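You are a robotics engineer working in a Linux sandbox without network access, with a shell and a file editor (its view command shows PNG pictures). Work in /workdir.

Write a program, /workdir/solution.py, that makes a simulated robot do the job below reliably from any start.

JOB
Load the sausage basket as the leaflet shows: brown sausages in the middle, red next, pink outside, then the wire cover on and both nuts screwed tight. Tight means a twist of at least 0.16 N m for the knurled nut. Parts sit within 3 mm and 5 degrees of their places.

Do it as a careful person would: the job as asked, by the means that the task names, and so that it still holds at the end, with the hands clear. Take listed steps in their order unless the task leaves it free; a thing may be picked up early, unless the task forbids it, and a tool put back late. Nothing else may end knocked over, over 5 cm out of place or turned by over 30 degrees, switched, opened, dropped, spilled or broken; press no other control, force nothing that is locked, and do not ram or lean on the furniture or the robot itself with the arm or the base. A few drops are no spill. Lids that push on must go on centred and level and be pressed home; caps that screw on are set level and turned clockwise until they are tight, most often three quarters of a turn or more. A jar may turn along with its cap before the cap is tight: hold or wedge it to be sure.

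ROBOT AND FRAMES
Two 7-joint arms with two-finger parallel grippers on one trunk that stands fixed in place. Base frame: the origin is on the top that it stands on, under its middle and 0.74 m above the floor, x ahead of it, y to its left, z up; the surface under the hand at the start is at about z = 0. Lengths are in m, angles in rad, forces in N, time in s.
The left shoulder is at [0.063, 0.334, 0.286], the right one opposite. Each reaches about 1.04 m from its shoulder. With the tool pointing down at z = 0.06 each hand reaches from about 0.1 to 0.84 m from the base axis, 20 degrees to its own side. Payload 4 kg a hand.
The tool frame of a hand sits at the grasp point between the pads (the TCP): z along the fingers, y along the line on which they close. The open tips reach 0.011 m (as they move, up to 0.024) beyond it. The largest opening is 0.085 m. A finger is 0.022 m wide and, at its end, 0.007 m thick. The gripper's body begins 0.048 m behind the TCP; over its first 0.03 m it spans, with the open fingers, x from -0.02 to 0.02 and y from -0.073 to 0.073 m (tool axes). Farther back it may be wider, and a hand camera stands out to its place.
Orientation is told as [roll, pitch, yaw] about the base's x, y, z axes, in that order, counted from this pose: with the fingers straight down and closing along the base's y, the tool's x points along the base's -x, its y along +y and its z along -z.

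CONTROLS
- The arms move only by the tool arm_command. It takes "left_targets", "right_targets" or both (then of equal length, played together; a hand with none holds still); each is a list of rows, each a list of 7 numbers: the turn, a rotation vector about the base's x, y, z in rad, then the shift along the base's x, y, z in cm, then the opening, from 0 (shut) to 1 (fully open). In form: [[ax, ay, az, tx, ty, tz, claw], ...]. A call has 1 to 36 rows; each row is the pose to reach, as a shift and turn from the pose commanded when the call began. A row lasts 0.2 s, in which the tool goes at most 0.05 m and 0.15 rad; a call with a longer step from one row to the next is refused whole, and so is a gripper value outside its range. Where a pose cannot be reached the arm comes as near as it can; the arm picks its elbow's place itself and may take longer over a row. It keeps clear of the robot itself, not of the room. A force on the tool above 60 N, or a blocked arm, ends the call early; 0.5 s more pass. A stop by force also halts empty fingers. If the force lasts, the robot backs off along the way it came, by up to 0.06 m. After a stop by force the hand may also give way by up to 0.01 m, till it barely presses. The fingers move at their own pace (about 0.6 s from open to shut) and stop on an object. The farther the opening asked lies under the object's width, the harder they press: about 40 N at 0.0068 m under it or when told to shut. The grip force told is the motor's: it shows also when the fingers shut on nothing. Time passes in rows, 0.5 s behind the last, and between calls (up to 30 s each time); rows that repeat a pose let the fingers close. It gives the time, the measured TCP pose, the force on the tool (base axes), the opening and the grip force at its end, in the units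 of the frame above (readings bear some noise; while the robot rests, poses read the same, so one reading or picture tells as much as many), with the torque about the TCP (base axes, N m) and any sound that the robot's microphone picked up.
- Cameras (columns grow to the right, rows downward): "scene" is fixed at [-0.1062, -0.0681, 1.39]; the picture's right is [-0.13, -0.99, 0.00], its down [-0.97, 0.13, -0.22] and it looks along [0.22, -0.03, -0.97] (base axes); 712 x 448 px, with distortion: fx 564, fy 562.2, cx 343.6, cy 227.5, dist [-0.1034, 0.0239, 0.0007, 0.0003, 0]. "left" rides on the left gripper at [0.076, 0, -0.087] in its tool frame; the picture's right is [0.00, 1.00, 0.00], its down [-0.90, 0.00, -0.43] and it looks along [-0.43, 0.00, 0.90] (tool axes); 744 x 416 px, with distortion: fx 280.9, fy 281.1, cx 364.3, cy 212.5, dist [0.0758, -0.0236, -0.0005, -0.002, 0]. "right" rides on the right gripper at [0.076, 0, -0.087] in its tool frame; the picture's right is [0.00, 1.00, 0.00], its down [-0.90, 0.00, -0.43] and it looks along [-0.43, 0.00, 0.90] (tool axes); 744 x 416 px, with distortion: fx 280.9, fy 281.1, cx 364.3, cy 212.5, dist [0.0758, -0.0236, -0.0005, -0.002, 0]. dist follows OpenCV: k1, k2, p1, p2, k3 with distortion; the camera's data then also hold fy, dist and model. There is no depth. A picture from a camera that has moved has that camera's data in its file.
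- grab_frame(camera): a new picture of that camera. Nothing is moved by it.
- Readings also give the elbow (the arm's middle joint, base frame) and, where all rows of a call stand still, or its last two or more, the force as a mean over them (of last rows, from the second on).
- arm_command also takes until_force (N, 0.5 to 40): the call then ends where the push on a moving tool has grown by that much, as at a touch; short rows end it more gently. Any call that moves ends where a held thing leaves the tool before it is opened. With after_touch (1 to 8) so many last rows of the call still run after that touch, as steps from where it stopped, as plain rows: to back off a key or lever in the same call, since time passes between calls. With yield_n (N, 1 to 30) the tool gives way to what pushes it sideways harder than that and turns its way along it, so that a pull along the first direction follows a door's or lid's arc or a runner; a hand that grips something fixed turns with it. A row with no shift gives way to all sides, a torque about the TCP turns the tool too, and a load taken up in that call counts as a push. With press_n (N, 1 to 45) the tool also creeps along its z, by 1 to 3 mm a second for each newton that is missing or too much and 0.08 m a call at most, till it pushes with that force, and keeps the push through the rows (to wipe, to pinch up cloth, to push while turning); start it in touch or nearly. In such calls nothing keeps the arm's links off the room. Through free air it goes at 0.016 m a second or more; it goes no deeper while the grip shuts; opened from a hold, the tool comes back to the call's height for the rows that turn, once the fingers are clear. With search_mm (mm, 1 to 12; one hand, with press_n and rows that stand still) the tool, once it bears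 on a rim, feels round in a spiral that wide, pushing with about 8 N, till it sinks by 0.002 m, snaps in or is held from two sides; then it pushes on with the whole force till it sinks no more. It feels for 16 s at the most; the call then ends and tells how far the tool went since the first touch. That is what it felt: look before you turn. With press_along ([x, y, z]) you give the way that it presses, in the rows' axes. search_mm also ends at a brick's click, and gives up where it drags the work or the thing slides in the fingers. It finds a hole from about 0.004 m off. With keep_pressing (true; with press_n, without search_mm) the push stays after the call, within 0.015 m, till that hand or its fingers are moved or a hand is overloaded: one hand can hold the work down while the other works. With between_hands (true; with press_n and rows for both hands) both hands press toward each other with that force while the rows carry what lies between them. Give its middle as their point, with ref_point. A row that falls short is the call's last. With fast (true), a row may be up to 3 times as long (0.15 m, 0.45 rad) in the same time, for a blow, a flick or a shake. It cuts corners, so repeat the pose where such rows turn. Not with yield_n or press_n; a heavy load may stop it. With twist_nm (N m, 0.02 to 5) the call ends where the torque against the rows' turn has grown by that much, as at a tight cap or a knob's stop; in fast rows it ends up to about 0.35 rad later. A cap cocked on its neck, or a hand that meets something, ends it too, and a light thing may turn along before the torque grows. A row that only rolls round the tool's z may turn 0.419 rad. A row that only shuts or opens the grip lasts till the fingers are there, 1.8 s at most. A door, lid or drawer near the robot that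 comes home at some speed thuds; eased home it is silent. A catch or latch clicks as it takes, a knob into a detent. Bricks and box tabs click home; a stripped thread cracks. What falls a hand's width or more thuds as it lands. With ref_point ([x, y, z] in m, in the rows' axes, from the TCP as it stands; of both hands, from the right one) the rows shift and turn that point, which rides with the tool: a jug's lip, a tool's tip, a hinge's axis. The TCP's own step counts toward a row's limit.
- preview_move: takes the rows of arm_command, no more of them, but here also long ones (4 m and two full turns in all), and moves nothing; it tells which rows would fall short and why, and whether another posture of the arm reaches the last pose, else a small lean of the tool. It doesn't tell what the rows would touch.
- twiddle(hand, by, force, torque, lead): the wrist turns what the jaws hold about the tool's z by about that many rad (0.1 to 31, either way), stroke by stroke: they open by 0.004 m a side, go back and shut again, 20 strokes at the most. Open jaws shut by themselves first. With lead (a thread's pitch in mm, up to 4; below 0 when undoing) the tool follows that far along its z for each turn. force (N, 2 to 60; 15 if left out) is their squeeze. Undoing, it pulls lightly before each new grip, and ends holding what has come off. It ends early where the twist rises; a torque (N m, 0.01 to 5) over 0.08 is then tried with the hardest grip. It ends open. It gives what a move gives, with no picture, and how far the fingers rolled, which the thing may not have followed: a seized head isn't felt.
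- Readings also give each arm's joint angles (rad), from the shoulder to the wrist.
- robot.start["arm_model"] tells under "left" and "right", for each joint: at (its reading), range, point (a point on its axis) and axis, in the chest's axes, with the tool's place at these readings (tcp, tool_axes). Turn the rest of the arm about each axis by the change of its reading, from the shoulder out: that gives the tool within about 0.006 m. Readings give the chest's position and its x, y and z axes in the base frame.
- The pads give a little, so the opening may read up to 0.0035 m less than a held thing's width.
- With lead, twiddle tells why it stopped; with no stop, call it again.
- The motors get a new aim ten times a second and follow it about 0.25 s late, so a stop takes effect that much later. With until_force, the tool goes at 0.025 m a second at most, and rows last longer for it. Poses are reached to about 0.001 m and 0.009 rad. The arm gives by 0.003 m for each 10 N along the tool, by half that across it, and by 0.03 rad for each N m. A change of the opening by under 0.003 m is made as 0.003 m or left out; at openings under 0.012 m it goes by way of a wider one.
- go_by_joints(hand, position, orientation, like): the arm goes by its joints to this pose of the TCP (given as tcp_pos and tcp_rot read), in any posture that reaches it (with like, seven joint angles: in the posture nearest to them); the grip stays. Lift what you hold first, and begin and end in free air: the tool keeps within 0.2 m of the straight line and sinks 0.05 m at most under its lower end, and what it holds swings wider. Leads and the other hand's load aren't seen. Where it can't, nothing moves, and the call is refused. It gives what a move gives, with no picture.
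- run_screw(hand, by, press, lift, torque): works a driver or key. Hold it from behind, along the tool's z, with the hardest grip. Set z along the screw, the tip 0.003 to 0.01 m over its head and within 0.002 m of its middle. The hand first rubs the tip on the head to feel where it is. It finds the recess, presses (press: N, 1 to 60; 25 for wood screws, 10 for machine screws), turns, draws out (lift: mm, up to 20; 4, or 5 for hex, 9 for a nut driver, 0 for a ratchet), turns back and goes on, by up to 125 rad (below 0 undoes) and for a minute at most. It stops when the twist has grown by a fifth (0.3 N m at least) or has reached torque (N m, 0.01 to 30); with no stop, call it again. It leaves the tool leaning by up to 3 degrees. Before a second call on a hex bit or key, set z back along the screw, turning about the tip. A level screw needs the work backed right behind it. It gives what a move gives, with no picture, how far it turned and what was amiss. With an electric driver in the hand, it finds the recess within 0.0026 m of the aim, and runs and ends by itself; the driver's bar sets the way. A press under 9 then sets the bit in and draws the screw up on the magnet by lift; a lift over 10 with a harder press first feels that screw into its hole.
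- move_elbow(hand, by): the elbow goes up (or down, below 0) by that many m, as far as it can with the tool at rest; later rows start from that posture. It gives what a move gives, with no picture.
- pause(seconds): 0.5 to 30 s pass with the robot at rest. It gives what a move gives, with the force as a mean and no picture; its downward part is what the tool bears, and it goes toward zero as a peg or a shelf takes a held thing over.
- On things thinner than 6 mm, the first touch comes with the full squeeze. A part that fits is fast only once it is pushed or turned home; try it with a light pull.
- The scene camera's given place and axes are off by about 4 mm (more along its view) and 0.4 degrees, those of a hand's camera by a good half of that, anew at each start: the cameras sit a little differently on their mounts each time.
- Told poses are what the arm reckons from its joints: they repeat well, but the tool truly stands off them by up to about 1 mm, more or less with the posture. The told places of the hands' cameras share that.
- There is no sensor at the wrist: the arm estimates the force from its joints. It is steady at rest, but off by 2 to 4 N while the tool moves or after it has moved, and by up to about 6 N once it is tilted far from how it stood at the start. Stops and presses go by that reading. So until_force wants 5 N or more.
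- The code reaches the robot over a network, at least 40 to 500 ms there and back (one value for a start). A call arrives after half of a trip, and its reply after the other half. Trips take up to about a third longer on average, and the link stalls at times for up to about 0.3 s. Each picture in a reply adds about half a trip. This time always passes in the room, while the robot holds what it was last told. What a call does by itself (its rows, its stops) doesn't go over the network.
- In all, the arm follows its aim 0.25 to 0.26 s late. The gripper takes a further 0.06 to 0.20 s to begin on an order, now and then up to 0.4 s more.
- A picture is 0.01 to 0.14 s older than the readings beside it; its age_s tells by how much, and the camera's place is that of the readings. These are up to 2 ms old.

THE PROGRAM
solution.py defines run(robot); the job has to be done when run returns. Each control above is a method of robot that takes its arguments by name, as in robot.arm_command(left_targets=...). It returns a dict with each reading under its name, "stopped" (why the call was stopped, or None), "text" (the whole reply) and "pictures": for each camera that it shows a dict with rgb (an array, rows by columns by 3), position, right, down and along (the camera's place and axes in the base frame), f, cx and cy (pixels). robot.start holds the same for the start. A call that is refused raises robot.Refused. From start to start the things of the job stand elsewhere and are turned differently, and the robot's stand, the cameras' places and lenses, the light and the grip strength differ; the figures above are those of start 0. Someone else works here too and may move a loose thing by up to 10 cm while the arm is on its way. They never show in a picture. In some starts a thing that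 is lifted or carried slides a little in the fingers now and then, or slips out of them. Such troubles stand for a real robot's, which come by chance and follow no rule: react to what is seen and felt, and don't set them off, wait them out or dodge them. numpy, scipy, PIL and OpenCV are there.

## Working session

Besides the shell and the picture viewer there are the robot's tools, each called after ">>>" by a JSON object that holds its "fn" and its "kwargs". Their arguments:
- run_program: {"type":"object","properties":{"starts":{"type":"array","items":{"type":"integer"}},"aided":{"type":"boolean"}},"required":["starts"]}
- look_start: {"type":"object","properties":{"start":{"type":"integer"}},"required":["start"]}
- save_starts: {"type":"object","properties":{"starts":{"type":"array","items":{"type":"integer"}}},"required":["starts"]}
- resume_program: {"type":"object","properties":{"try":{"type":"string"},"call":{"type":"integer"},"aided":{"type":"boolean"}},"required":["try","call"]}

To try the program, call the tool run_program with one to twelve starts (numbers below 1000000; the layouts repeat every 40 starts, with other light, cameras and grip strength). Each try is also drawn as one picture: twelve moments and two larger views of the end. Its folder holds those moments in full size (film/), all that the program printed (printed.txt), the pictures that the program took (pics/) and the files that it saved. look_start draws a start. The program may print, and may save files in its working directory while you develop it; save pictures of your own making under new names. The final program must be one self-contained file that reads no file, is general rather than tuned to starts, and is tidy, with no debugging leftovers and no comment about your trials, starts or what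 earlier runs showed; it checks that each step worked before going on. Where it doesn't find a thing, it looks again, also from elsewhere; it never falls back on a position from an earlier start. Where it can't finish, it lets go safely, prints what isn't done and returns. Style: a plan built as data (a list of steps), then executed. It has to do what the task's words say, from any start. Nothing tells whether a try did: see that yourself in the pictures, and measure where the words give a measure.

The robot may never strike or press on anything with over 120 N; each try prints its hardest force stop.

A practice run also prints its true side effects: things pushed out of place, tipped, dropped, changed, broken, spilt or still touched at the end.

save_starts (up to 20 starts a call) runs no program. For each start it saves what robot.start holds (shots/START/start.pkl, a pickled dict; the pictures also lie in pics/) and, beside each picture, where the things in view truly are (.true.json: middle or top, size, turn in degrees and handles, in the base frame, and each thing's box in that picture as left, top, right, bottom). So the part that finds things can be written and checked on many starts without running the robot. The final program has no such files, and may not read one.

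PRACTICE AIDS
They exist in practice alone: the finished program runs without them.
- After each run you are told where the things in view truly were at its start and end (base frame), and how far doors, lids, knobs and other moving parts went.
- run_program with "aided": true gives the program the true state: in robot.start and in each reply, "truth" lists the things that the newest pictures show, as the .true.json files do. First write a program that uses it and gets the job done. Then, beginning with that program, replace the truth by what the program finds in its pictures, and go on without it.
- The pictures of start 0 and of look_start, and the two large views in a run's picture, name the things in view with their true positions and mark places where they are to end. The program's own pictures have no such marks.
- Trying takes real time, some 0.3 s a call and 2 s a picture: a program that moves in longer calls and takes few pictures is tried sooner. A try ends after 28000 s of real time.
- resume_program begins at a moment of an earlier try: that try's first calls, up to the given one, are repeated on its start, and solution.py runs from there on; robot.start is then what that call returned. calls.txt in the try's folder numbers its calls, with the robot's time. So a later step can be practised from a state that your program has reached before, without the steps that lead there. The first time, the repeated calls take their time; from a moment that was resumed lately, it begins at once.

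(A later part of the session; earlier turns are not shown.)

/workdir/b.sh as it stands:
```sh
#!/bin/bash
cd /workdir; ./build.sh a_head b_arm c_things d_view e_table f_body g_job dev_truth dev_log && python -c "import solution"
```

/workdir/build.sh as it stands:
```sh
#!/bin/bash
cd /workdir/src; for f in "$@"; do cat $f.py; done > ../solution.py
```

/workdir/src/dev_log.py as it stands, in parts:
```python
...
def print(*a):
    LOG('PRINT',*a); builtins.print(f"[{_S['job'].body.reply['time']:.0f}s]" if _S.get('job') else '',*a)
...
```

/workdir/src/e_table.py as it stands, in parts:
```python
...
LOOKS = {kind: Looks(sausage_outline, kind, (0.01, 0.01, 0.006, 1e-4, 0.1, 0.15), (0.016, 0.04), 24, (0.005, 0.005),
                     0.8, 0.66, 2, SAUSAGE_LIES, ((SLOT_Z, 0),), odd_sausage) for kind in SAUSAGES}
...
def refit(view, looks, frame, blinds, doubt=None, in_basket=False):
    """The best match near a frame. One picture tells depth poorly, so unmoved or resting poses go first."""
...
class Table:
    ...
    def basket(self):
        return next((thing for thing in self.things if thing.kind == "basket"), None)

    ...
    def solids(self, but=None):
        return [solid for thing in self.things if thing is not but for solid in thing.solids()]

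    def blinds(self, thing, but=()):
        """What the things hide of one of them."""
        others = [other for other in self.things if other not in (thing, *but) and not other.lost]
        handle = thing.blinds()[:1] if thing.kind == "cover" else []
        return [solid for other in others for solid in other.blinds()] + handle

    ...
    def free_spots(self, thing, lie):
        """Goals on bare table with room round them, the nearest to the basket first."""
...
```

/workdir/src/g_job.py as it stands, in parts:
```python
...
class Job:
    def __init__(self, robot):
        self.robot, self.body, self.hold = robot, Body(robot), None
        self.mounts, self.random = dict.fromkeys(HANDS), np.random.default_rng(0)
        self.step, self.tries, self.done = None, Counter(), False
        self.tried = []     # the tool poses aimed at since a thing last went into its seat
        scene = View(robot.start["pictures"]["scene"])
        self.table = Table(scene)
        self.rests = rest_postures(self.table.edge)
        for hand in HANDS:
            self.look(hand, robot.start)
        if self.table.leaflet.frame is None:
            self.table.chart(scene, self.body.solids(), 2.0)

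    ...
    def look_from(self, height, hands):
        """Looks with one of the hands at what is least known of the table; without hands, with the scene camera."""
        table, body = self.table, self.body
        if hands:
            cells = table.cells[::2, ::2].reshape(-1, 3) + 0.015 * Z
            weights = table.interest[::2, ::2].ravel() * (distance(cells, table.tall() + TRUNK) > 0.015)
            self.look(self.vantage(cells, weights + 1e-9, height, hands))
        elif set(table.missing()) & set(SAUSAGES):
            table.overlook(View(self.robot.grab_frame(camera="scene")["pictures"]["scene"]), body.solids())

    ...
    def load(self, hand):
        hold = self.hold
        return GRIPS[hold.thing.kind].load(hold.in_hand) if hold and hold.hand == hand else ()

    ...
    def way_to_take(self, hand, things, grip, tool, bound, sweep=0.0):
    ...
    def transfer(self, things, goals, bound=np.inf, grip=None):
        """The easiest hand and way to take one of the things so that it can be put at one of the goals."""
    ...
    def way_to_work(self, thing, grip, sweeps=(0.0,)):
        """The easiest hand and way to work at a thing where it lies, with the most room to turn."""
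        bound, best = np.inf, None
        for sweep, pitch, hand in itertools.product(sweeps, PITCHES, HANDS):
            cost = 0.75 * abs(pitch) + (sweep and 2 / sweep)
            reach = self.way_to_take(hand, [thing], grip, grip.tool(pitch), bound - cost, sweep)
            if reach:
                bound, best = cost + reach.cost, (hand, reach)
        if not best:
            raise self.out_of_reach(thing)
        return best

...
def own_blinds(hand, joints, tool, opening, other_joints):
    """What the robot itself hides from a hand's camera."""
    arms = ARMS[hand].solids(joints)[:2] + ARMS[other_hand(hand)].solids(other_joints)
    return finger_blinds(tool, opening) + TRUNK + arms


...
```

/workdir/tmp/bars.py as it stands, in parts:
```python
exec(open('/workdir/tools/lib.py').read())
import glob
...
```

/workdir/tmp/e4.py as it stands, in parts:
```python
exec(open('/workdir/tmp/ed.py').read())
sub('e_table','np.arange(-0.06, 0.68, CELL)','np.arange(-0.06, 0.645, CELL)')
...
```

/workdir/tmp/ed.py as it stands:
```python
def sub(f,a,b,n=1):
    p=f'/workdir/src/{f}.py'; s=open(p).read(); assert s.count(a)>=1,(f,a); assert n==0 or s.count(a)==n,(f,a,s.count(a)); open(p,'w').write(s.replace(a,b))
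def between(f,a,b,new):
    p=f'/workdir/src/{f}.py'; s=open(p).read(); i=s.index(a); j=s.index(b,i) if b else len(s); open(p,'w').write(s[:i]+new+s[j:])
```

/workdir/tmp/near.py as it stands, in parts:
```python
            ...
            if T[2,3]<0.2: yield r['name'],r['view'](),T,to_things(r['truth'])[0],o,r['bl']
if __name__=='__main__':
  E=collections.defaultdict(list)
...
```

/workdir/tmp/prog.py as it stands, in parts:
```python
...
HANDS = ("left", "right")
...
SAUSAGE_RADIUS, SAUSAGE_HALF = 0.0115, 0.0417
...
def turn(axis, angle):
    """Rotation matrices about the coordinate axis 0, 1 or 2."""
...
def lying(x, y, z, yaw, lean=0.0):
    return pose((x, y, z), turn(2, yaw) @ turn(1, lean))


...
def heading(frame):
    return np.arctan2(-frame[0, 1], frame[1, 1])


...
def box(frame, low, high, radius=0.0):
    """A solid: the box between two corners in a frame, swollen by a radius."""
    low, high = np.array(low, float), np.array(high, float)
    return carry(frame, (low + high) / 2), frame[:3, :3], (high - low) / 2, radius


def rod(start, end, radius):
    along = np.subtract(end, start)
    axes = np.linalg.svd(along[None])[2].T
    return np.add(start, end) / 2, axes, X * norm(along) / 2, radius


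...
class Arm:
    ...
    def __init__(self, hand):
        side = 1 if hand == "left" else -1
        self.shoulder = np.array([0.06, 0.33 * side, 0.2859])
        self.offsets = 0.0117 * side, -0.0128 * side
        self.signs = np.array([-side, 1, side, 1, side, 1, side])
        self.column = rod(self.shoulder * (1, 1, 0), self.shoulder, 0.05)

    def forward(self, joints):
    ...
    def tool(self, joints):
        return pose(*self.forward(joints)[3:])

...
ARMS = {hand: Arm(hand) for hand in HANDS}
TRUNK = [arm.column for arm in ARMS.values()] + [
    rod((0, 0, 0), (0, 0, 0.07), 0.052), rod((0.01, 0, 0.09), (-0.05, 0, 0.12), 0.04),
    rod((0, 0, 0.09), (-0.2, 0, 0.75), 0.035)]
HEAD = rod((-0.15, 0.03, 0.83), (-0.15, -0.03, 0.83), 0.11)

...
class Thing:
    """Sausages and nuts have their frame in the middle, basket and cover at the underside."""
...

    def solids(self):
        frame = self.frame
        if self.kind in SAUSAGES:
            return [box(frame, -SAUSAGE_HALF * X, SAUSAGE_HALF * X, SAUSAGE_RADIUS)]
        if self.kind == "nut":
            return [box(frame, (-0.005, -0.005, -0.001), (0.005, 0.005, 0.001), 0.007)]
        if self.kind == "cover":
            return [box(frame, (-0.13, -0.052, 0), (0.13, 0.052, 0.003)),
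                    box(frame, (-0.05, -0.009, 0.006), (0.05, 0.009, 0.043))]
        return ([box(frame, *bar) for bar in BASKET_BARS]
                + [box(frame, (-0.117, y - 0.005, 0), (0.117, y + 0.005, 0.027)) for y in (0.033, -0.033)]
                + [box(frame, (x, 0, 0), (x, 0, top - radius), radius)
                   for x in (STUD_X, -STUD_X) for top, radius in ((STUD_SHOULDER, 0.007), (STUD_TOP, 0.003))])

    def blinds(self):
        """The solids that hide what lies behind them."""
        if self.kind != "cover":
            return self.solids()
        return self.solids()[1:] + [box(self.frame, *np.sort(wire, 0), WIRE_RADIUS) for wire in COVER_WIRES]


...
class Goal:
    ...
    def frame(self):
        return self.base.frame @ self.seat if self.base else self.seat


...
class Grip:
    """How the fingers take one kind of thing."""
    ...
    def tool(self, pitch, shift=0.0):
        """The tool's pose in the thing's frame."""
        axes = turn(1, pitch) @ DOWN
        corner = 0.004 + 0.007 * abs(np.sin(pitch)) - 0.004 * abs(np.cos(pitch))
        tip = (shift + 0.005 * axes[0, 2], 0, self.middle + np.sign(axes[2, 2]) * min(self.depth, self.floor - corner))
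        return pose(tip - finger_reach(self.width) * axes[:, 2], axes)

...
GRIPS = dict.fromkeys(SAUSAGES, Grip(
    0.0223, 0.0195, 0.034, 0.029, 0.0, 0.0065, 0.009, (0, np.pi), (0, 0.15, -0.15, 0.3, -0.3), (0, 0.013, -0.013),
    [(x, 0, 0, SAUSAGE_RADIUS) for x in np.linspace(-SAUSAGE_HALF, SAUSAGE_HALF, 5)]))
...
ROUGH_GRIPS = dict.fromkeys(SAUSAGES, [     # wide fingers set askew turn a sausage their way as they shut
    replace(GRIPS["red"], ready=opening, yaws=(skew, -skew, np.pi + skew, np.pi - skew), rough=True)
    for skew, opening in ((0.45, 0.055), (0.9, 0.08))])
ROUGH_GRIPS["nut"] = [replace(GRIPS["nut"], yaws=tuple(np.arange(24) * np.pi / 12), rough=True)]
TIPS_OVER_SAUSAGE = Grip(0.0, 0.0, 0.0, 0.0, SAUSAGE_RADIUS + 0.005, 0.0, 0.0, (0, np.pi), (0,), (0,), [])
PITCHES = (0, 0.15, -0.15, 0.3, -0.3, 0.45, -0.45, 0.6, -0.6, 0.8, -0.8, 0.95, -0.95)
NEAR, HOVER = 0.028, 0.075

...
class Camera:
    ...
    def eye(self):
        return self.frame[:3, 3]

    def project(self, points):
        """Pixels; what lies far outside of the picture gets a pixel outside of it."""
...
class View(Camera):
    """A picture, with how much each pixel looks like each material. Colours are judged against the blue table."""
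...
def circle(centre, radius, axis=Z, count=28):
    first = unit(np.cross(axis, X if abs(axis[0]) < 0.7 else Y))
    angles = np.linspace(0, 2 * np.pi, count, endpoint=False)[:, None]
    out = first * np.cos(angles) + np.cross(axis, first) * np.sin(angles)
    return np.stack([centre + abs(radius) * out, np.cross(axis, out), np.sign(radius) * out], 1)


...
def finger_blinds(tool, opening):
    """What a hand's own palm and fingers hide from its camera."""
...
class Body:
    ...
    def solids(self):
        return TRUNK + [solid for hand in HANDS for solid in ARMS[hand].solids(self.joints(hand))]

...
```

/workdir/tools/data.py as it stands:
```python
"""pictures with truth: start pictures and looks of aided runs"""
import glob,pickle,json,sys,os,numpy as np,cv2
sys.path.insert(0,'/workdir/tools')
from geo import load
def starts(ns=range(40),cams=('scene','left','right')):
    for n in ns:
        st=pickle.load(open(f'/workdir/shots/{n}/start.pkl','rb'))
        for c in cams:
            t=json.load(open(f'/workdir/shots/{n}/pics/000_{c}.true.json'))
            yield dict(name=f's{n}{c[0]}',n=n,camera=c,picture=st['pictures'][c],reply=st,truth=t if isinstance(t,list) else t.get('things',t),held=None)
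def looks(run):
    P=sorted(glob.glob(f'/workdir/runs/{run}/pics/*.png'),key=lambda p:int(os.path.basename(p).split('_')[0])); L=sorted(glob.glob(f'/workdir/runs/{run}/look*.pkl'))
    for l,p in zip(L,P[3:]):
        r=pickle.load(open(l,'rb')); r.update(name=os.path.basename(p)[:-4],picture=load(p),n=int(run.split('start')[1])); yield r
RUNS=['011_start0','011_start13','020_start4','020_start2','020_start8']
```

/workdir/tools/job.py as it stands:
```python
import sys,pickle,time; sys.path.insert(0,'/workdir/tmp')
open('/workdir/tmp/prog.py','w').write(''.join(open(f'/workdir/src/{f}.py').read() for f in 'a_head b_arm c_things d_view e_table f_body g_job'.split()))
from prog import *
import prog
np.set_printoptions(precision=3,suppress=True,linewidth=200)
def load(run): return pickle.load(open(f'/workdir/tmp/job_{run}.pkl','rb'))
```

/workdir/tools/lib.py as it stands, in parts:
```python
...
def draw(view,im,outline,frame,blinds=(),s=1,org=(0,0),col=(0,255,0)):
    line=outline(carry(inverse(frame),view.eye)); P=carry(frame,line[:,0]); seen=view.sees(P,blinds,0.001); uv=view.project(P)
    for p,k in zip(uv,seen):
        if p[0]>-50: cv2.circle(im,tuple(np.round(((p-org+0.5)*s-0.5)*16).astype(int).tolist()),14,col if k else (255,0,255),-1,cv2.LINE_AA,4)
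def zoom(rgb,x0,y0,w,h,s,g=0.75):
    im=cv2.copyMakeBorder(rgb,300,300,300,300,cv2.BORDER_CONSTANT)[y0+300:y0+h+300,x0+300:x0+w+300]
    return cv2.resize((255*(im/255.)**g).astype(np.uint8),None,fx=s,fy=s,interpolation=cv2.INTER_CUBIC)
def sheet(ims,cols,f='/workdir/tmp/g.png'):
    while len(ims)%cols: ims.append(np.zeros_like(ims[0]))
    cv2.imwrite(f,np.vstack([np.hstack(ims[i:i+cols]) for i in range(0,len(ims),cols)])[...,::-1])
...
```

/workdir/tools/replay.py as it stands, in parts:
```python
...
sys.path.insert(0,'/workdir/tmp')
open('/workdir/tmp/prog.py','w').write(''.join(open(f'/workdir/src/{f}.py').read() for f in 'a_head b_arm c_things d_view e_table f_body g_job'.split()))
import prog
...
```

```bash
cd /workdir && export OMP_NUM_THREADS=1 && cat > tmp/foot.py <<'E'
exec(open('/workdir/tools/lib.py').read())
import json
def pic(run,n):
    p=json.load(open(f'/workdir/runs/{run}/pics/{n}.json')); p['rgb']=cv2.imread(f'/workdir/runs/{run}/pics/{n}.png')[...,::-1].copy(); return p
if __name__=='__main__':
    ims=[]
    for n in sys.argv[1:]:
        v=View(pic('045_start232',n)); rgb=pic('045_start232',n)['rgb']
        c=v.project(np.array([0.01,0.01,0.03])).astype(int); x0,y0=c-70; s=3
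        im=zoom(rgb,x0,y0,140,140,s)
        for r,z,col in ((0.052,0.0,(0,255,0)),(0.052,0.012,(255,255,0))):
            draw(v,im,lambda e:circle(z*Z,r,count=60),np.eye(4),[],s,(x0,y0),col)
        f=lying(0.027,0.058,0.0115,np.radians(38+90)); draw(v,im,sausage_outline,f,TRUNK,s,(x0,y0))
        cv2.putText(im,n,(2,16),0,0.6,(255,0,0),2); ims.append(im)
        m=refit(v,LOOKS['red'],f,[]); print(n,v.eye,m.frame[:3,3]*1000,np.degrees(heading(m.frame)),m.share,m.agreement,refit(v,LOOKS['red'],f,TRUNK).share)
    ims.append(cv2.resize(pic('045_start232','227_right')['rgb'][:,164:580],(420,420)))
    ims.append(cv2.resize(pic('045_start232','229_right')['rgb'][:,164:580],(420,420)))
    sheet(ims,3)
E
python3 tmp/foot.py 140_right 142_right 174_left 151_left
```

```text
140_right [0.24 0.03 0.4 ] [ 7.46 60.72 11.49] 148.04808956756102 1.0 0.886852870642819 0.5694444444444444
142_right [0.22 0.14 0.39] [ 4.32 61.36 11.72] 148.26447342696255 1.0 0.909875277369283 0.5972222222222222
174_left [0.25 0.14 0.4 ] [ 9.32 61.4  11.35] 148.17496845828103 1.0 0.9261047360782306 0.6805555555555556
151_left [ 0.01 -0.15  0.31] [27.  58.  11.5] 128.0 1.0 0.0 0.0
```

View /workdir/tmp/g.png

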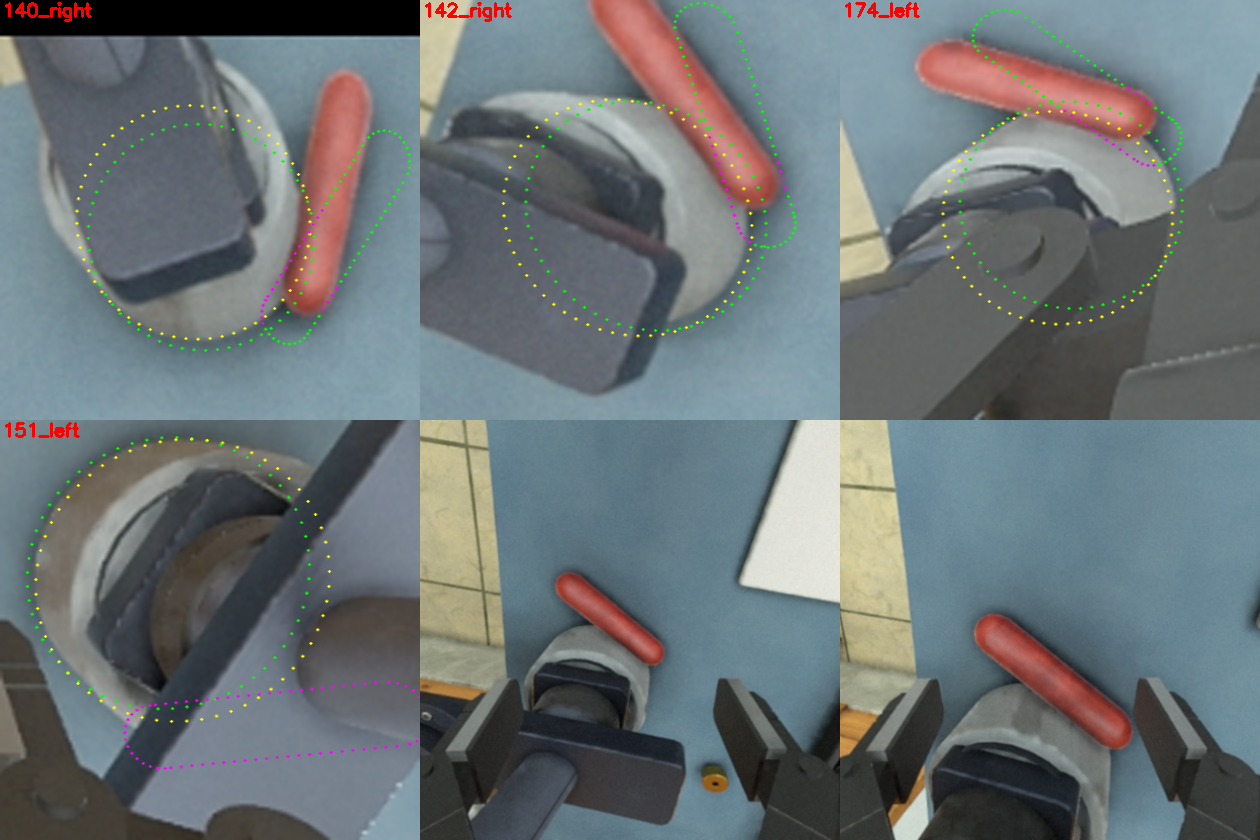

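```bash
cd /workdir && export OMP_NUM_THREADS=1 && ls tmp/job_*.pkl && cat > tmp/hem.py <<'E'
exec(open('/workdir/tools/job.py').read())
j=load(sys.argv[1]); T=j.table; j.hold=None; j.tried=[]
print('edge',T.edge,'basket',T.basket.place)
T.things=[T.basket]
for name,c,angles in (('foot',(0,0),(-90,-45,0,45,90)),('left',(0.06,0.33),(-135,-90,-45,0)),('right',(0.06,-0.33),(135,90,45,0))):
  for a in angles:
    for off in (0,0.035):
        u=turn(2,np.radians(a))@X; t=np.cross(Z,u); p=np.r_[c,0]+u*0.0615+t*off
        s=Thing('red',lying(p[0],p[1],0.0115,np.radians(a+90))); T.things=[T.basket,s]
        spots=T.free_spots(s,(0.0115,0))[:6]; out=[]; t0=time.time()
        for g in [GRIPS['red'],*ROUGH_GRIPS['red']]:
            w=j.transfer([s],spots,np.inf,g); out.append('-' if not w else f'{w[0][0]} c{w[1].cost:.1f} p{-w[1].tool[0,2]:.1f}')
        try: h,r=j.way_to_work(s,TIPS_OVER_SAUSAGE); out.append(f'roll {h[0]} c{r.cost:.1f} p{-r.tool[0,2]:.1f}')
        except Trouble: out.append('no roll')
        print(name,a,off,out,round(time.time()-t0,1),flush=True)
E
python3 tmp/hem.py $(ls tmp/job_*.pkl | tail -1 | sed 's/.*job_//;s/.pkl//')
```

```text
tmp/job_039_start143.pkl
tmp/job_039_start156.pkl
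edge -0.6750000000000111 basket [ 0.209 -0.327  0.001]
foot -90 0 ['-', '-', '-', 'no roll'] 1.8
foot -90 0.035 ['-', 'l c0.7 p0.4', 'l c0.4 p-0.1', 'roll l c0.8 p0.4'] 1.6
foot -45 0 ['-', '-', '-', 'no roll'] 1.8
foot -45 0.035 ['-', 'r c0.7 p0.4', 'l c0.4 p-0.1', 'roll r c0.8 p0.4'] 1.8
foot 0 0 ['-', '-', '-', 'no roll'] 1.7
foot 0 0.035 ['-', 'r c0.7 p-0.1', 'r c0.4 p-0.1', 'roll r c2.0 p0.3'] 1.6
foot 45 0 ['-', '-', '-', 'no roll'] 1.7
foot 45 0.035 ['-', 'r c1.6 p-0.1', 'r c1.3 p-0.1', 'roll r c2.2 p-0.4'] 1.8
foot 90 0 ['-', '-', '-', 'no roll'] 1.8
foot 90 0.035 ['-', 'r c2.9 p0.7', 'r c1.8 p-0.4', 'no roll'] 1.9
left -135 0 ['-', '-', '-', 'no roll'] 1.1
left -135 0.035 ['l c5.4 p0.8', 'l c1.2 p0.7', 'r c1.4 p-0.3', 'no roll'] 1.2
left -90 0 ['-', '-', '-', 'no roll'] 1.1
left -90 0.035 ['-', '-', '-', 'no roll'] 1.1
left -45 0 ['-', '-', '-', 'no roll'] 1.1
left -45 0.035 ['-', '-', '-', 'no roll'] 1.0
left 0 0 ['-', '-', '-', 'no roll'] 1.0
left 0 0.035 ['-', '-', '-', 'no roll'] 0.9
right 135 0 ['-', '-', '-', 'no roll'] 1.1
right 135 0.035 ['r c6.9 p0.8', 'r c2.9 p0.7', 'r c2.6 p0.7', 'roll r c3.0 p0.8'] 1.2
right 90 0 ['-', '-', '-', 'no roll'] 1.1
right 90 0.035 ['l c6.8 p0.8', 'l c2.6 p0.7', 'l c2.1 p-0.4', 'roll r c3.2 p0.8'] 1.3
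right 45 0 ['-', '-', '-', 'no roll'] 1.1
right 45 0.035 ['-', 'l c1.7 p-0.3', 'l c1.3 p-0.4', 'no roll'] 1.3
right 0 0 ['-', '-', '-', 'no roll'] 1.1
right 0 0.035 ['-', 'l c3.9 p0.7', 'l c3.6 p-0.3', 'roll l c1.5 p-0.6'] 1.2
```

```bash
cd /workdir && export OMP_NUM_THREADS=1 && cp -r src tmp/src_041 && cat > tmp/e1.py <<'E'
exec(open('/workdir/tmp/ed.py').read())
sub('g_job','''        for sweep, pitch, hand in itertools.product(sweeps, PITCHES, HANDS):
            cost = 0.75 * abs(pitch) + (sweep and 2 / sweep)
            reach = self.way_to_take(hand, [thing], grip, grip.tool(pitch), bound - cost, sweep)
''','''        for sweep, shift, pitch, hand in itertools.product(sweeps, grip.shifts, PITCHES, HANDS):
            cost = 30 * abs(shift) + 0.75 * abs(pitch) + (sweep and 2 / sweep)
            reach = self.way_to_take(hand, [thing], grip, grip.tool(pitch, shift), bound - cost, sweep)
''')
sub('c_things','''TIPS_OVER_SAUSAGE = Grip(0.0, 0.0, 0.0, 0.0, SAUSAGE_RADIUS + 0.005, 0.0, 0.0, (0, np.pi), (0,), (0,), [])
''','''TIPS_OVER_SAUSAGE = Grip(
    0.0, 0.0, 0.0, 0.0, SAUSAGE_RADIUS + 0.005, 0.0, 0.0, (0, np.pi), (0,), (0, 0.02, -0.02, 0.035, -0.035), [])
''')
E
python3 tmp/e1.py && sed -i 's/u\*0.0615/u*0.058/; s/for off in (0,0.035)/for off in (0,0.015,0.03)/; s/p{-r.tool\[0,2\]:.1f}/p{-r.tool[0,2]:.1f} x{r.tool[0,3]:.3f}/' tmp/hem.py && python3 tmp/hem.py 039_start156 | cut -c1-110
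```

```text
edge -0.6750000000000111 basket [ 0.209 -0.327  0.001]
foot -90 0 ['-', '-', '-', 'no roll'] 2.4
foot -90 0.015 ['-', '-', '-', 'roll l c0.6 p0.4 x0.043'] 2.0
foot -90 0.03 ['-', 'l c5.9 p0.8', 'l c0.6 p-0.1', 'roll l c0.3 p-0.1 x-0.038'] 1.9
foot -45 0 ['-', '-', '-', 'no roll'] 2.0
foot -45 0.015 ['-', '-', '-', 'roll r c0.5 p0.3 x0.041'] 2.0
foot -45 0.03 ['-', 'l c5.9 p0.8', 'l c0.6 p-0.1', 'roll r c0.5 p0.3 x0.026'] 2.1
foot 0 0 ['-', '-', '-', 'no roll'] 2.3
foot 0 0.015 ['-', '-', '-', 'roll r c0.8 p-0.1 x-0.038'] 2.1
foot 0 0.03 ['-', '-', 'r c0.6 p-0.1', 'roll r c0.8 p-0.1 x-0.023'] 2.6
foot 45 0 ['-', '-', '-', 'no roll'] 2.0
foot 45 0.015 ['-', '-', '-', 'roll r c1.9 p-0.3 x-0.041'] 2.4
foot 45 0.03 ['-', '-', 'r c1.3 p-0.1', 'roll r c1.4 p-0.1 x-0.038'] 2.6
foot 90 0 ['-', '-', '-', 'no roll'] 2.3
foot 90 0.015 ['-', '-', '-', 'no roll'] 2.1
foot 90 0.03 ['-', 'l c7.8 p0.8', 'r c1.6 p-0.4', 'roll r c2.8 p0.7 x0.048'] 2.1
left -135 0 ['-', '-', '-', 'roll l c2.1 p0.8 x0.050'] 1.2
left -135 0.015 ['-', '-', 'l c6.0 p0.7', 'roll r c1.1 p0.8 x0.050'] 1.3
left -135 0.03 ['-', 'r c1.3 p0.7', 'r c1.6 p-0.3', 'roll r c0.7 p0.7 x0.048'] 1.3
left -90 0 ['-', '-', '-', 'roll l c3.3 p0.8 x0.050'] 1.3
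left -90 0.015 ['-', '-', '-', 'no roll'] 1.4
left -90 0.03 ['-', '-', '-', 'no roll'] 1.3
left -45 0 ['-', '-', '-', 'no roll'] 1.2
left -45 0.015 ['-', '-', '-', 'no roll'] 1.3
left -45 0.03 ['-', '-', '-', 'no roll'] 1.2
left 0 0 ['-', '-', '-', 'no roll'] 1.2
left 0 0.015 ['-', '-', '-', 'no roll'] 1.1
left 0 0.03 ['-', '-', '-', 'no roll'] 1.1
right 135 0 ['-', '-', '-', 'roll l c1.2 p0.8 x0.050'] 1.3
right 135 0.015 ['-', '-', 'l c3.1 p0.7', 'roll r c2.6 p0.7 x0.048'] 1.8
right 135 0.03 ['-', 'r c3.1 p0.7', 'r c2.8 p0.7', 'roll r c2.6 p0.7 x0.033'] 1.9
right 90 0 ['-', '-', '-', 'roll l c1.4 p0.8 x0.050'] 1.9
right 90 0.015 ['-', '-', 'l c5.1 p0.7', 'roll r c3.3 p0.8 x0.035'] 1.7
right 90 0.03 ['-', 'l c2.7 p0.7', 'l c1.9 p-0.4', 'roll r c3.0 p0.7 x0.033'] 1.5
right 45 0 ['-', '-', '-', 'roll r c1.6 p0.8 x0.050'] 1.2
right 45 0.015 ['-', '-', 'l c1.3 p0.7', 'roll l c2.0 p-0.4 x-0.043'] 1.3
right 45 0.03 ['-', 'l c5.2 p0.6', 'l c1.1 p-0.4', 'roll l c2.0 p-0.4 x-0.028'] 1.4
right 0 0 ['-', '-', '-', 'roll r c1.5 p0.8 x0.050'] 1.2
right 0 0.015 ['-', '-', 'l c3.7 p0.7', 'roll l c1.2 p-0.4 x-0.043'] 1.2
right 0 0.03 ['-', 'l c3.8 p0.7', 'l c3.5 p0.7', 'roll l c1.2 p-0.4 x-0.028'] 1.8
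```

```bash
cd /workdir && export OMP_NUM_THREADS=1 && cat > tmp/foot2.py <<'E'
exec(open('/workdir/tmp/foot.py').read().split("if __name__")[0])
ims=[]
for n,c in (('131_right',(0.06,0.33)),('151_left',(0.06,-0.33)),('174_left',(0.06,0.33)),('140_right',(0.06,-0.33)),('229_right',(0,0)),('151_left',(0,0))):
    p=pic('045_start232',n); v=View(p); rgb=p['rgb']
    q=v.project(np.r_[c,0.02]).astype(int); w=210; x0,y0=q-w//2; s=2
    im=zoom(rgb,x0,y0,w,w,s)
    for r,z,col in ((0.046,0.0,(0,255,0)),(0.046,0.06,(255,255,0))):
        draw(v,im,lambda e:circle(np.r_[c,z],r,count=60),np.eye(4),[],s,(x0,y0),col)
    cv2.putText(im,n,(2,16),0,0.6,(255,0,0),2); ims.append(im)
sheet(ims,3)
E
python3 tmp/foot2.py
```

```text
(no output)
```

View /workdir/tmp/g.png

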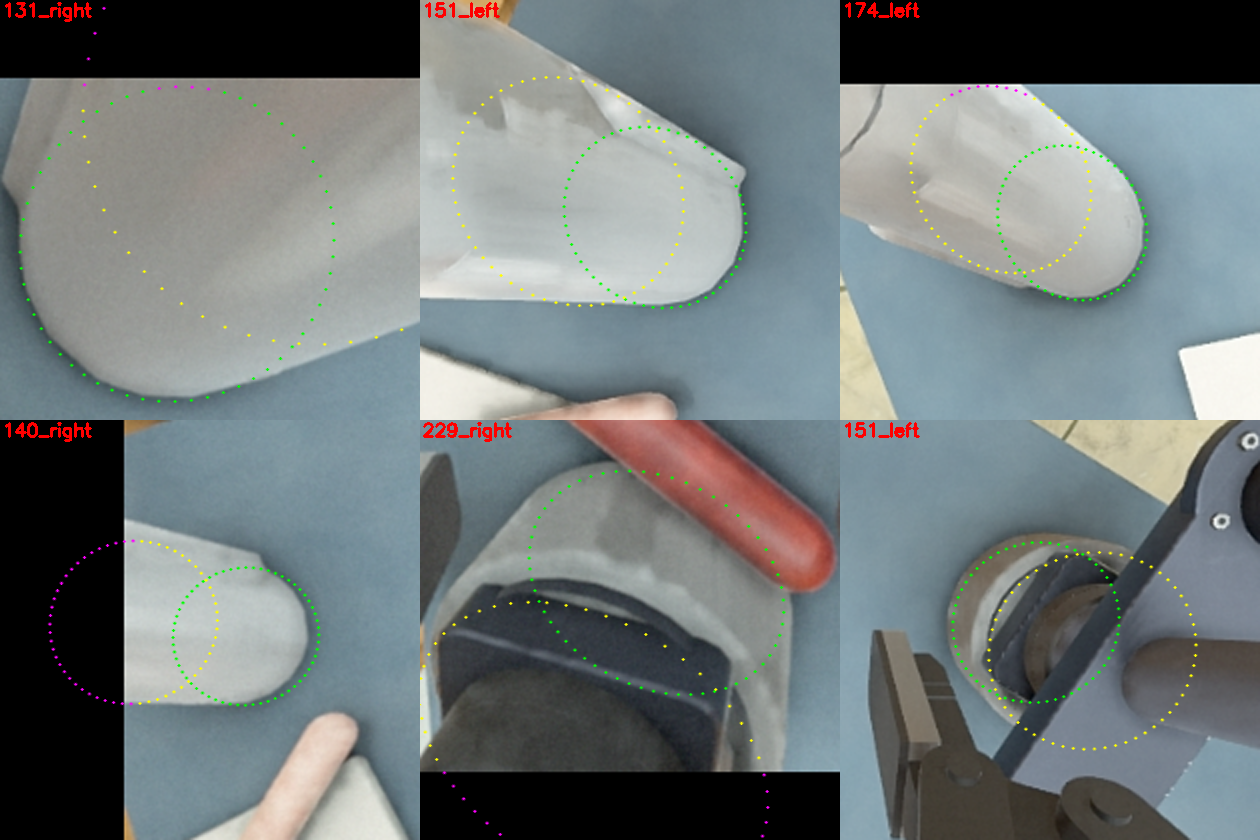

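```bash
cd /workdir && export OMP_NUM_THREADS=1 && grep -n "TRUNK" src/[a-g]_*.py && cat > tmp/e2.py <<'E'
exec(open('/workdir/tmp/ed.py').read())
sub('b_arm','''TRUNK = [arm.column for arm in ARMS.values()] + [
    rod((0, 0, 0), (0, 0, 0.07), 0.052), rod((0.01, 0, 0.09), (-0.05, 0, 0.12), 0.04),
    rod((0, 0, 0.09), (-0.2, 0, 0.75), 0.035)]
''','''PILLARS = [arm.shoulder for arm in ARMS.values()] + [0.065 * Z]     # the tops of the arms' columns and the mast's foot
MAST = [rod((0.01, 0, 0.09), (-0.05, 0, 0.12), 0.04), rod((0, 0, 0.09), (-0.2, 0, 0.75), 0.035)]
TRUNK = MAST + [rod(top * (1, 1, 0), top, 0.05) for top in PILLARS]
TRUNK_BLINDS = MAST + [     # four crossed boxes make a pillar nearly round, so that what lies against it shows
    box(lying(*top, yaw), (-0.047, -0.02, -top[2]), (0.047, 0.02, 0.02))
    for top in PILLARS for yaw in np.arange(4) * np.pi / 4]
''')
sub('b_arm','''        self.column = rod(self.shoulder * (1, 1, 0), self.shoulder, 0.05)
''','')
sub('c_things','0.035, -0.035), [])','0.038, -0.038), [])')
sub('f_body','return TRUNK + [solid','return TRUNK_BLINDS + [solid')
sub('f_body','    def solids(self):','    def blinds(self):')
sub('g_job','self.body.solids()','self.body.blinds()')
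sub('g_job','body.solids())','body.blinds())')
sub('g_job','finger_blinds(tool, opening) + TRUNK + arms','finger_blinds(tool, opening) + TRUNK_BLINDS + arms')
E
python3 tmp/e2.py && python3 tmp/hem.py 039_start156 | cut -c1-110 | grep -E "foot| 0 \["
```

```text
src/b_arm.py:95:TRUNK = [arm.column for arm in ARMS.values()] + [
src/b_arm.py:113:        self.solids = [*tall, *TRUNK, HEAD]
src/e_table.py:343:        solids, spots = self.solids(thing) + TRUNK + self.tall(), []
src/f_body.py:36:        return TRUNK + [solid for hand in HANDS for solid in ARMS[hand].solids(self.joints(hand))]
src/g_job.py:71:            views.append((gain(tool, TRUNK + [box(tool, (-0.011, -0.06, -0.08), (0.011, 0.06, 0.015))]), tool))
src/g_job.py:103:            weights = table.interest[::2, ::2].ravel() * (distance(cells, table.tall() + TRUNK) > 0.015)
src/g_job.py:408:        body, solids = self.body, self.table.solids(sausage) + self.table.tall() + TRUNK
src/g_job.py:501:    return finger_blinds(tool, opening) + TRUNK + arms
foot -90 0 ['-', '-', '-', 'roll l c0.8 p0.4 x0.046'] 2.0
foot -90 0.015 ['-', '-', 'l c2.5 p0.7', 'roll l c0.6 p-0.1 x-0.041'] 2.1
foot -90 0.03 ['-', 'l c0.9 p0.7', 'l c0.5 p-0.1', 'roll l c0.6 p0.4 x0.028'] 1.9
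foot -45 0 ['-', '-', '-', 'roll r c0.7 p0.4 x0.046'] 1.9
foot -45 0.015 ['-', '-', 'l c0.9 p0.7', 'roll r c0.4 p0.3 x0.044'] 2.0
foot -45 0.03 ['-', 'r c0.9 p0.7', 'l c0.6 p-0.1', 'roll r c0.5 p0.3 x0.026'] 1.9
foot 0 0 ['-', '-', '-', 'roll l c1.3 p-0.3 x-0.044'] 2.0
foot 0 0.015 ['-', '-', 'r c1.6 p0.7', 'roll r c0.8 p-0.1 x-0.041'] 2.0
foot 0 0.03 ['-', 'r c5.6 p0.6', 'r c0.5 p-0.1', 'roll r c0.8 p-0.1 x-0.023'] 3.3
foot 45 0 ['-', '-', '-', 'roll l c0.8 p0.4 x0.046'] 3.4
foot 45 0.015 ['-', '-', '-', 'roll r c1.9 p-0.3 x-0.044'] 2.6
foot 45 0.03 ['-', '-', 'r c1.3 p-0.1', 'roll r c1.4 p-0.1 x-0.041'] 3.0
foot 90 0 ['-', '-', '-', 'roll r c0.7 p0.4 x0.046'] 2.0
foot 90 0.015 ['-', '-', 'r c4.8 p0.7', 'roll r c2.9 p0.8 x0.053'] 2.5
foot 90 0.03 ['-', 'r c3.0 p0.7', 'r c1.5 p-0.4', 'roll r c2.6 p0.8 x0.053'] 2.3
left -135 0 ['-', '-', '-', 'roll l c2.0 p0.8 x0.053'] 1.4
left -90 0 ['-', '-', '-', 'roll r c2.8 p-0.6 x-0.049'] 1.3
left -45 0 ['-', '-', '-', 'no roll'] 1.2
left 0 0 ['-', '-', '-', 'no roll'] 1.3
right 135 0 ['-', '-', '-', 'roll l c1.2 p-0.6 x-0.049'] 1.3
right 90 0 ['-', '-', '-', 'roll l c1.2 p-0.6 x-0.049'] 1.3
right 45 0 ['-', '-', '-', 'roll r c1.5 p0.8 x0.053'] 1.2
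right 0 0 ['-', '-', '-', 'roll l c1.5 p-0.6 x-0.049'] 1.1
```

```bash
cd /workdir && export OMP_NUM_THREADS=1 && ./b.sh && md5sum solution.py
```

```text
ed7bb67223402aa13eb584e82d275ce6  solution.py
```

>>> {"fn": "resume_program", "kwargs": {"try": "045_start232", "call": 114, "aided": true}}

```text
start 232: the program ran to its end; ended at 2862 s after 768 calls; force stops 0; side effects: none; picture: runs/046_start232/film.png
truly, at the start (base frame, m): sausage basket middle [0.267, -0.059, 0.026], turned -91.0 degrees; pork sausage middle [0.253, 0.167, 0.02], turned -7.0 degrees; chorizo sausage middle [0.091, 0.205, 0.018], turned 54.0 degrees; beef sausage middle [0.193, 0.169, 0.02], turned -2.0 degrees; beef sausage middle [0.447, -0.285, 0.012], turned -130.0 degrees; chorizo sausage middle [0.265, -0.329, 0.02], turned 9.0 degrees; pork sausage middle [0.175, -0.306, 0.02], turned 42.0 degrees; wire cover middle [0.41, 0.001, 0.022], turned -89.0 degrees; knurled nut middle [0.49, 0.196, 0.008], turned -142.0 degrees; knurled nut middle [0.131, -0.09, 0.008], turned -179.0 degrees; leaflet middle [0.61, -0.083, 0.133], turned -91.0 degrees; meat board middle [0.265, -0.329, 0.004], turned -81.0 degrees; courgette slice middle [0.406, 0.328, 0.022], turned -130.0 degrees; corn wheel middle [0.33, 0.328, 0.023], turned 110.0 degrees; corn wheel middle [0.406, 0.403, 0.023], turned -170.0 degrees
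truly, at the end (base frame, m): sausage basket middle [0.267, -0.059, 0.026], turned -91.0 degrees; pork sausage middle [0.268, 0.036, 0.026], turned -91.0 degrees; chorizo sausage middle [0.267, -0.002, 0.026], turned 89.0 degrees; beef sausage middle [0.267, -0.041, 0.026], turned -91.0 degrees; beef sausage middle [0.265, -0.079, 0.026], turned -91.0 degrees; chorizo sausage middle [0.266, -0.116, 0.026], turned -60.0 degrees; pork sausage middle [0.266, -0.154, 0.026], turned 89.0 degrees; wire cover middle [0.267, -0.06, 0.061], turned -91.0 degrees; knurled nut middle [0.265, -0.186, 0.051], turned -81.0 degrees; knurled nut middle [0.268, 0.068, 0.051], turned -53.0 degrees
[367s] the arm came to another posture
[371s] no clear way for the arm
[371s] not found: nut
[371s] no clear way for the arm
[420s] relay red
[555s] not found: nut
[581s] stopped in row 3 (right hand): the held thing left the tool; the commanded pose is now the measured one
[583s] the red is not in the fingers
[630s] relay red
[773s] not found: nut
[810s] stopped in row 3 (right hand): the held thing left the tool; the commanded pose is now the measured one
[811s] the red is not in the fingers
[836s] relay red
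[892s] the arm came to another posture
[974s] not found: nut
[1026s] the red is not in the fingers
[1104s] relay red
[1169s] go_by_joints was refused: it found no way there; nothing moved
[1246s] the arm came to another posture
[1252s] not found: nut
[1271s] the red is not where it was
[1295s] relay red
[1321s] the red is not in the fingers
[1409s] the goal has changed
[1699s] stopped (left hand): the held thing left the tool; the commanded pose is now the measured one
[1701s] the nut is not in the fingers
[1709s] relay nut
[1732s] the nut is not where it was
[1735s] relay nut
[1751s] the nut is not where it was
[1762s] relay nut
[1787s] the nut is not where it was
[1790s] relay nut
[1825s] set_down nut
[1856s] relay nut
[1883s] set_down nut
[1937s] stopped in row 5 (left hand): the held thing left the tool; the commanded pose is now the measured one
[1939s] the nut is not in the fingers
[1950s] relay nut
[1983s] something is in the fingers' way at the nut
[1990s] relay nut
[2021s] something is in the fingers' way at the nut
[2028s] relay nut
[2065s] something is in the fingers' way at the nut
[2092s] the nut is not where it was
[2096s] relay nut
[2141s] something is in the fingers' way at the nut
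[2146s] relay nut
[2172s] something is in the fingers' way at the nut
[2199s] the nut is not where it was
[2203s] relay nut
[2262s] set_down nut
[2268s] stopped (right hand): the held thing left the tool; the commanded pose is now the measured one
[2270s] the nut is not in the fingers
[2312s] relay nut
[2352s] set_down nut
[2862s] looks 152 cpu 995
```

View /workdir/runs/046_start232/film.png

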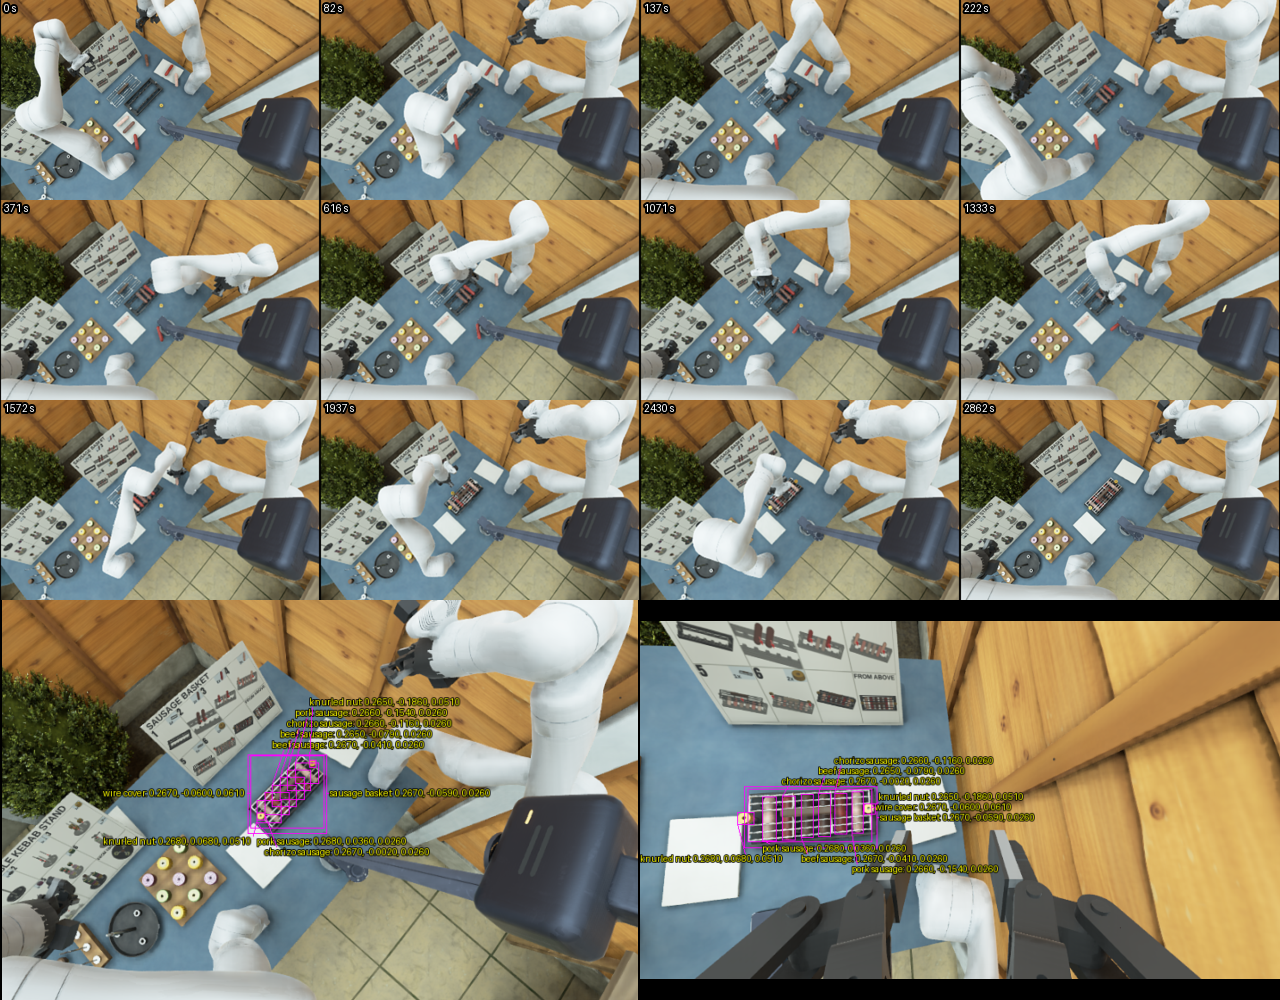

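```bash
cd /workdir && grep -v "held a" runs/046_start232/log.txt | cut -c1-135 | awk '/PRINT|take|LOSE|stop|SLID|lower/ || /look/ && /z0.0/' | sed -n 1,150p
```

```text
PRINT the arm came to another posture
PRINT no clear way for the arm
PRINT not found: nut
PRINT no clear way for the arm
  LOSE pink [254.9 172.   17.4]
PRINT relay red
PRINT not found: nut
  look14 r t573 z0.06 miss['nut'] re(0.7,5.0,4.9,-4.0°)
  lower short -0.2
   stop arm_command stopped in row 3 (right hand): the held thing left the tool; the comma
PRINT stopped in row 3 (right hand): the held thing left the tool; the commanded pose is now the measured one
  LOSE red [10.6 60.8 31.1]
PRINT the red is not in the fingers
PRINT relay red
PRINT not found: nut
  look26 r t802 z0.06 miss['nut'] re(2.0,4.1,5.0,-4.9°)
  lower short 0.0
   stop arm_command stopped in row 3 (right hand): the held thing left the tool; the comma
PRINT stopped in row 3 (right hand): the held thing left the tool; the commanded pose is now the measured one
  LOSE red [28.5 55.2 31.4]
PRINT the red is not in the fingers
PRINT relay red
PRINT the arm came to another posture
PRINT not found: nut
  look35 r t1018 z0.06 miss['nut'] re(-0.6,0.1,-0.5,-0.5°)
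  lower short -0.1
  LOSE red [48.  51.8 11.1]
PRINT the red is not in the fingers
PRINT relay red
PRINT go_by_joints was refused: it found no way there; nothing moved
PRINT the arm came to another posture
PRINT not found: nut
  LOSE red [52.6 39.  11.3]
  look44 r t1271 z0.06 miss['red', 'nut']
PRINT the red is not where it was
PRINT relay red
  look49 r t1312 z0.06 miss[] re(2.6,4.2,5.3,-2.9°)
  lower short -0.1
  LOSE red [58.5 41.5 16.9]
PRINT the red is not in the fingers
  look56 r t1389 z0.06 miss[] re(0.2,1.2,-0.8,-0.1°)
  lower short 0.3
take right red open 0.0245 F 9.4 cost 3.5 pitch 0.15
  SLID [-5.6 -1.  13.5] tilt 61
  look58 r t1409 z0.07 miss[] ba(-0.9,1.8,0.1,0.2°) co(-0.4,1.9,0.4,-0.6°) re*(-2.1,1.3,2.3,25.4°)
  SLID [-1.9  1.2  7.2] tilt 52
PRINT the goal has changed
  SLID [-1.7 -1.5  7.2] tilt 45
  look60 r t1432 z0.08 miss[] ba(0.4,0.8,0.0,0.2°) re*(2.8,1.2,0.8,8.3°)
  SLID [-1.5 -1.3  6.4] tilt 45
  lower short 0.1
  look65 r t1457 z0.07 miss[] ba(0.8,0.8,-0.1,0.2°) co(2.4,0.2,-0.4,-0.9°) re(1.0,0.5,-0.0,-0.4°)
  lower short 0.7
take right red open 0.0236 F 8.5 cost 0.0 pitch -0.0
  look67 r t1483 z0.07 miss[] ba(-0.6,2.2,0.0,0.3°) re*(0.3,1.5,0.3,-0.1°)
   stop arm_command stopped in row 8 (right hand): the force on the tool changed by as muc
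  lower short 1.4
  look70 r t1518 z0.06 miss[] ba(-0.8,1.2,0.0,0.4°) co(0.4,1.2,0.3,-0.6°) pi(-0.3,0.5,-0.6,0.1°)
  lower short 0.0
take right pink open 0.0223 F 4.7 cost 0.1 pitch -0.0
  look72 r t1535 z0.07 miss[] ba(-0.6,1.6,-0.6,0.2°) pi*(0.1,1.0,-0.0,-0.6°)
  lower short 1.7
  look75 l t1565 z0.06 miss[] pi(-0.4,-0.2,-0.7,0.2°)
  lower short -0.3
take left pink open 0.0229 F 6.1 cost 1.2 pitch -0.0
  look77 l t1579 z0.07 miss[] ba(0.1,0.4,-0.7,0.4°) pi*(0.1,-0.1,0.5,-0.4°) co(-0.8,1.9,-0.5,-0.6°)
  lower short 2.3
  look80 l t1601 z0.08 miss[] ba(0.3,0.7,-0.5,0.5°) co(-0.3,1.7,0.6,-0.4°)
  lower short 0.4
take left cover open 0.018 F 21.6 cost 0.0 pitch -0.0
   stop arm_command stopped in row 8 (left hand): the force on the tool changed by as much
   stop arm_command stopped in row 2 (left hand): the force on the tool changed by as much
  lower short 3.7
  look85 l t1638 z0.05 miss[] ba(1.3,-0.3,0.4,0.3°) nu(0.8,0.1,-0.3)
  lower short -0.8
take left nut open 0.0248 F 21.9 cost 0.1 pitch 0.15
   stop arm_command stopped in row 8 (left hand): the force on the tool changed by as much
   stop arm_command stopped in row 2 (left hand): the force on the tool changed by as much
  lower short 4.1
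  look90 l t1683 z0.06 miss[] nu(-0.7,0.7,0.1)
  lower short -0.2
take left nut open 0.0248 F 21.9 cost 0.1 pitch 0.15
   stop go_by_joints stopped (left hand): the held thing left the tool; the commanded pose 
PRINT stopped (left hand): the held thing left the tool; the commanded pose is now the measured one
  LOSE nut [411.8 -74.8 155.7]
PRINT the nut is not in the fingers
PRINT relay nut
PRINT the nut is not where it was
PRINT relay nut
PRINT the nut is not where it was
PRINT relay nut
PRINT the nut is not where it was
PRINT relay nut
  look99 r t1812 z0.09 miss[] ba
  look100 r t1815 z0.05 miss[] ba nu
  lower short 0.2
take right nut open 0.0245 F 21.7 cost 1.6 pitch -0.81
PRINT set_down nut
   stop arm_command stopped in row 11 (right hand): the force on the tool changed by as mu
  lower short 2.6
PRINT relay nut
  look105 r t1874 z0.05 miss[] nu(0.2,1.2,-1.1)
  lower short 0.2
take right nut open 0.0245 F 21.9 cost 0.4 pitch -0.7
PRINT set_down nut
  lower short 1.8
  look110 l t1928 z0.05 miss[] nu(-0.4,0.7,-0.2)
  lower short -0.4
   stop arm_command stopped in row 5 (left hand): the held thing left the tool; the comman
PRINT stopped in row 5 (left hand): the held thing left the tool; the commanded pose is now the measured one
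  LOSE nut [370.4 -48.1 110.5]
PRINT the nut is not in the fingers
PRINT relay nut
  look114 r t1976 z0.05 miss[] nu(0.5,1.2,0.2)
   stop arm_command stopped in row 10 (right hand): the force on the tool changed by as mu
   stop arm_command stopped in row 3 (right hand): the force on the tool changed by as muc
  lower short 7.6
PRINT something is in the fingers' way at the nut
PRINT relay nut
  look117 r t2014 z0.05 miss[] nu(-0.2,1.4,-0.3)
   stop arm_command stopped in row 10 (right hand): the force on the tool changed by as mu
   stop arm_command stopped in row 3 (right hand): the force on the tool changed by as muc
  lower short 8.6
PRINT something is in the fingers' way at the nut
PRINT relay nut
  look120 r t2058 z0.05 miss[] ba(0.5,0.3,-0.5,0.2°) nu(0.3,1.0,0.2)
   stop arm_command stopped in row 10 (right hand): the force on the tool changed by as mu
   stop arm_command stopped in row 3 (right hand): the force on the tool changed by as muc
  lower short 7.4
PRINT something is in the fingers' way at the nut
PRINT the nut is not where it was
PRINT relay nut
  look125 r t2134 z0.05 miss[] ba(0.3,0.2,-0.5,0.2°) nu(0.3,0.8,0.3)
   stop arm_command stopped in row 10 (right hand): the force on the tool changed by as mu
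   stop arm_command stopped in row 3 (right hand): the force on the tool changed by as muc
  lower short 6.1
PRINT something is in the fingers' way at the nut
PRINT relay nut
  look128 r t2166 z0.05 miss[] ba(0.7,0.0,-0.6,0.4°) nu(0.6,0.6,0.4)
   stop arm_command stopped in row 7 (right hand): the force on the tool changed by as muc
   stop arm_command stopped in row 3 (right hand): the force on the tool changed by as muc
  lower short 14.1
PRINT something is in the fingers' way at the nut
PRINT the nut is not where it was
PRINT relay nut
  look133 r t2252 z0.05 miss[] ba(-1.1,0.7,-0.1,0.2°) nu(0.2,1.2,-0.2)
  lower short 0.2
take right nut open 0.0248 F 22.1 cost 1.6 pitch 0.56
PRINT set_down nut
   stop go_by_joints stopped (right hand): the held thing left the tool; the commanded pose
```

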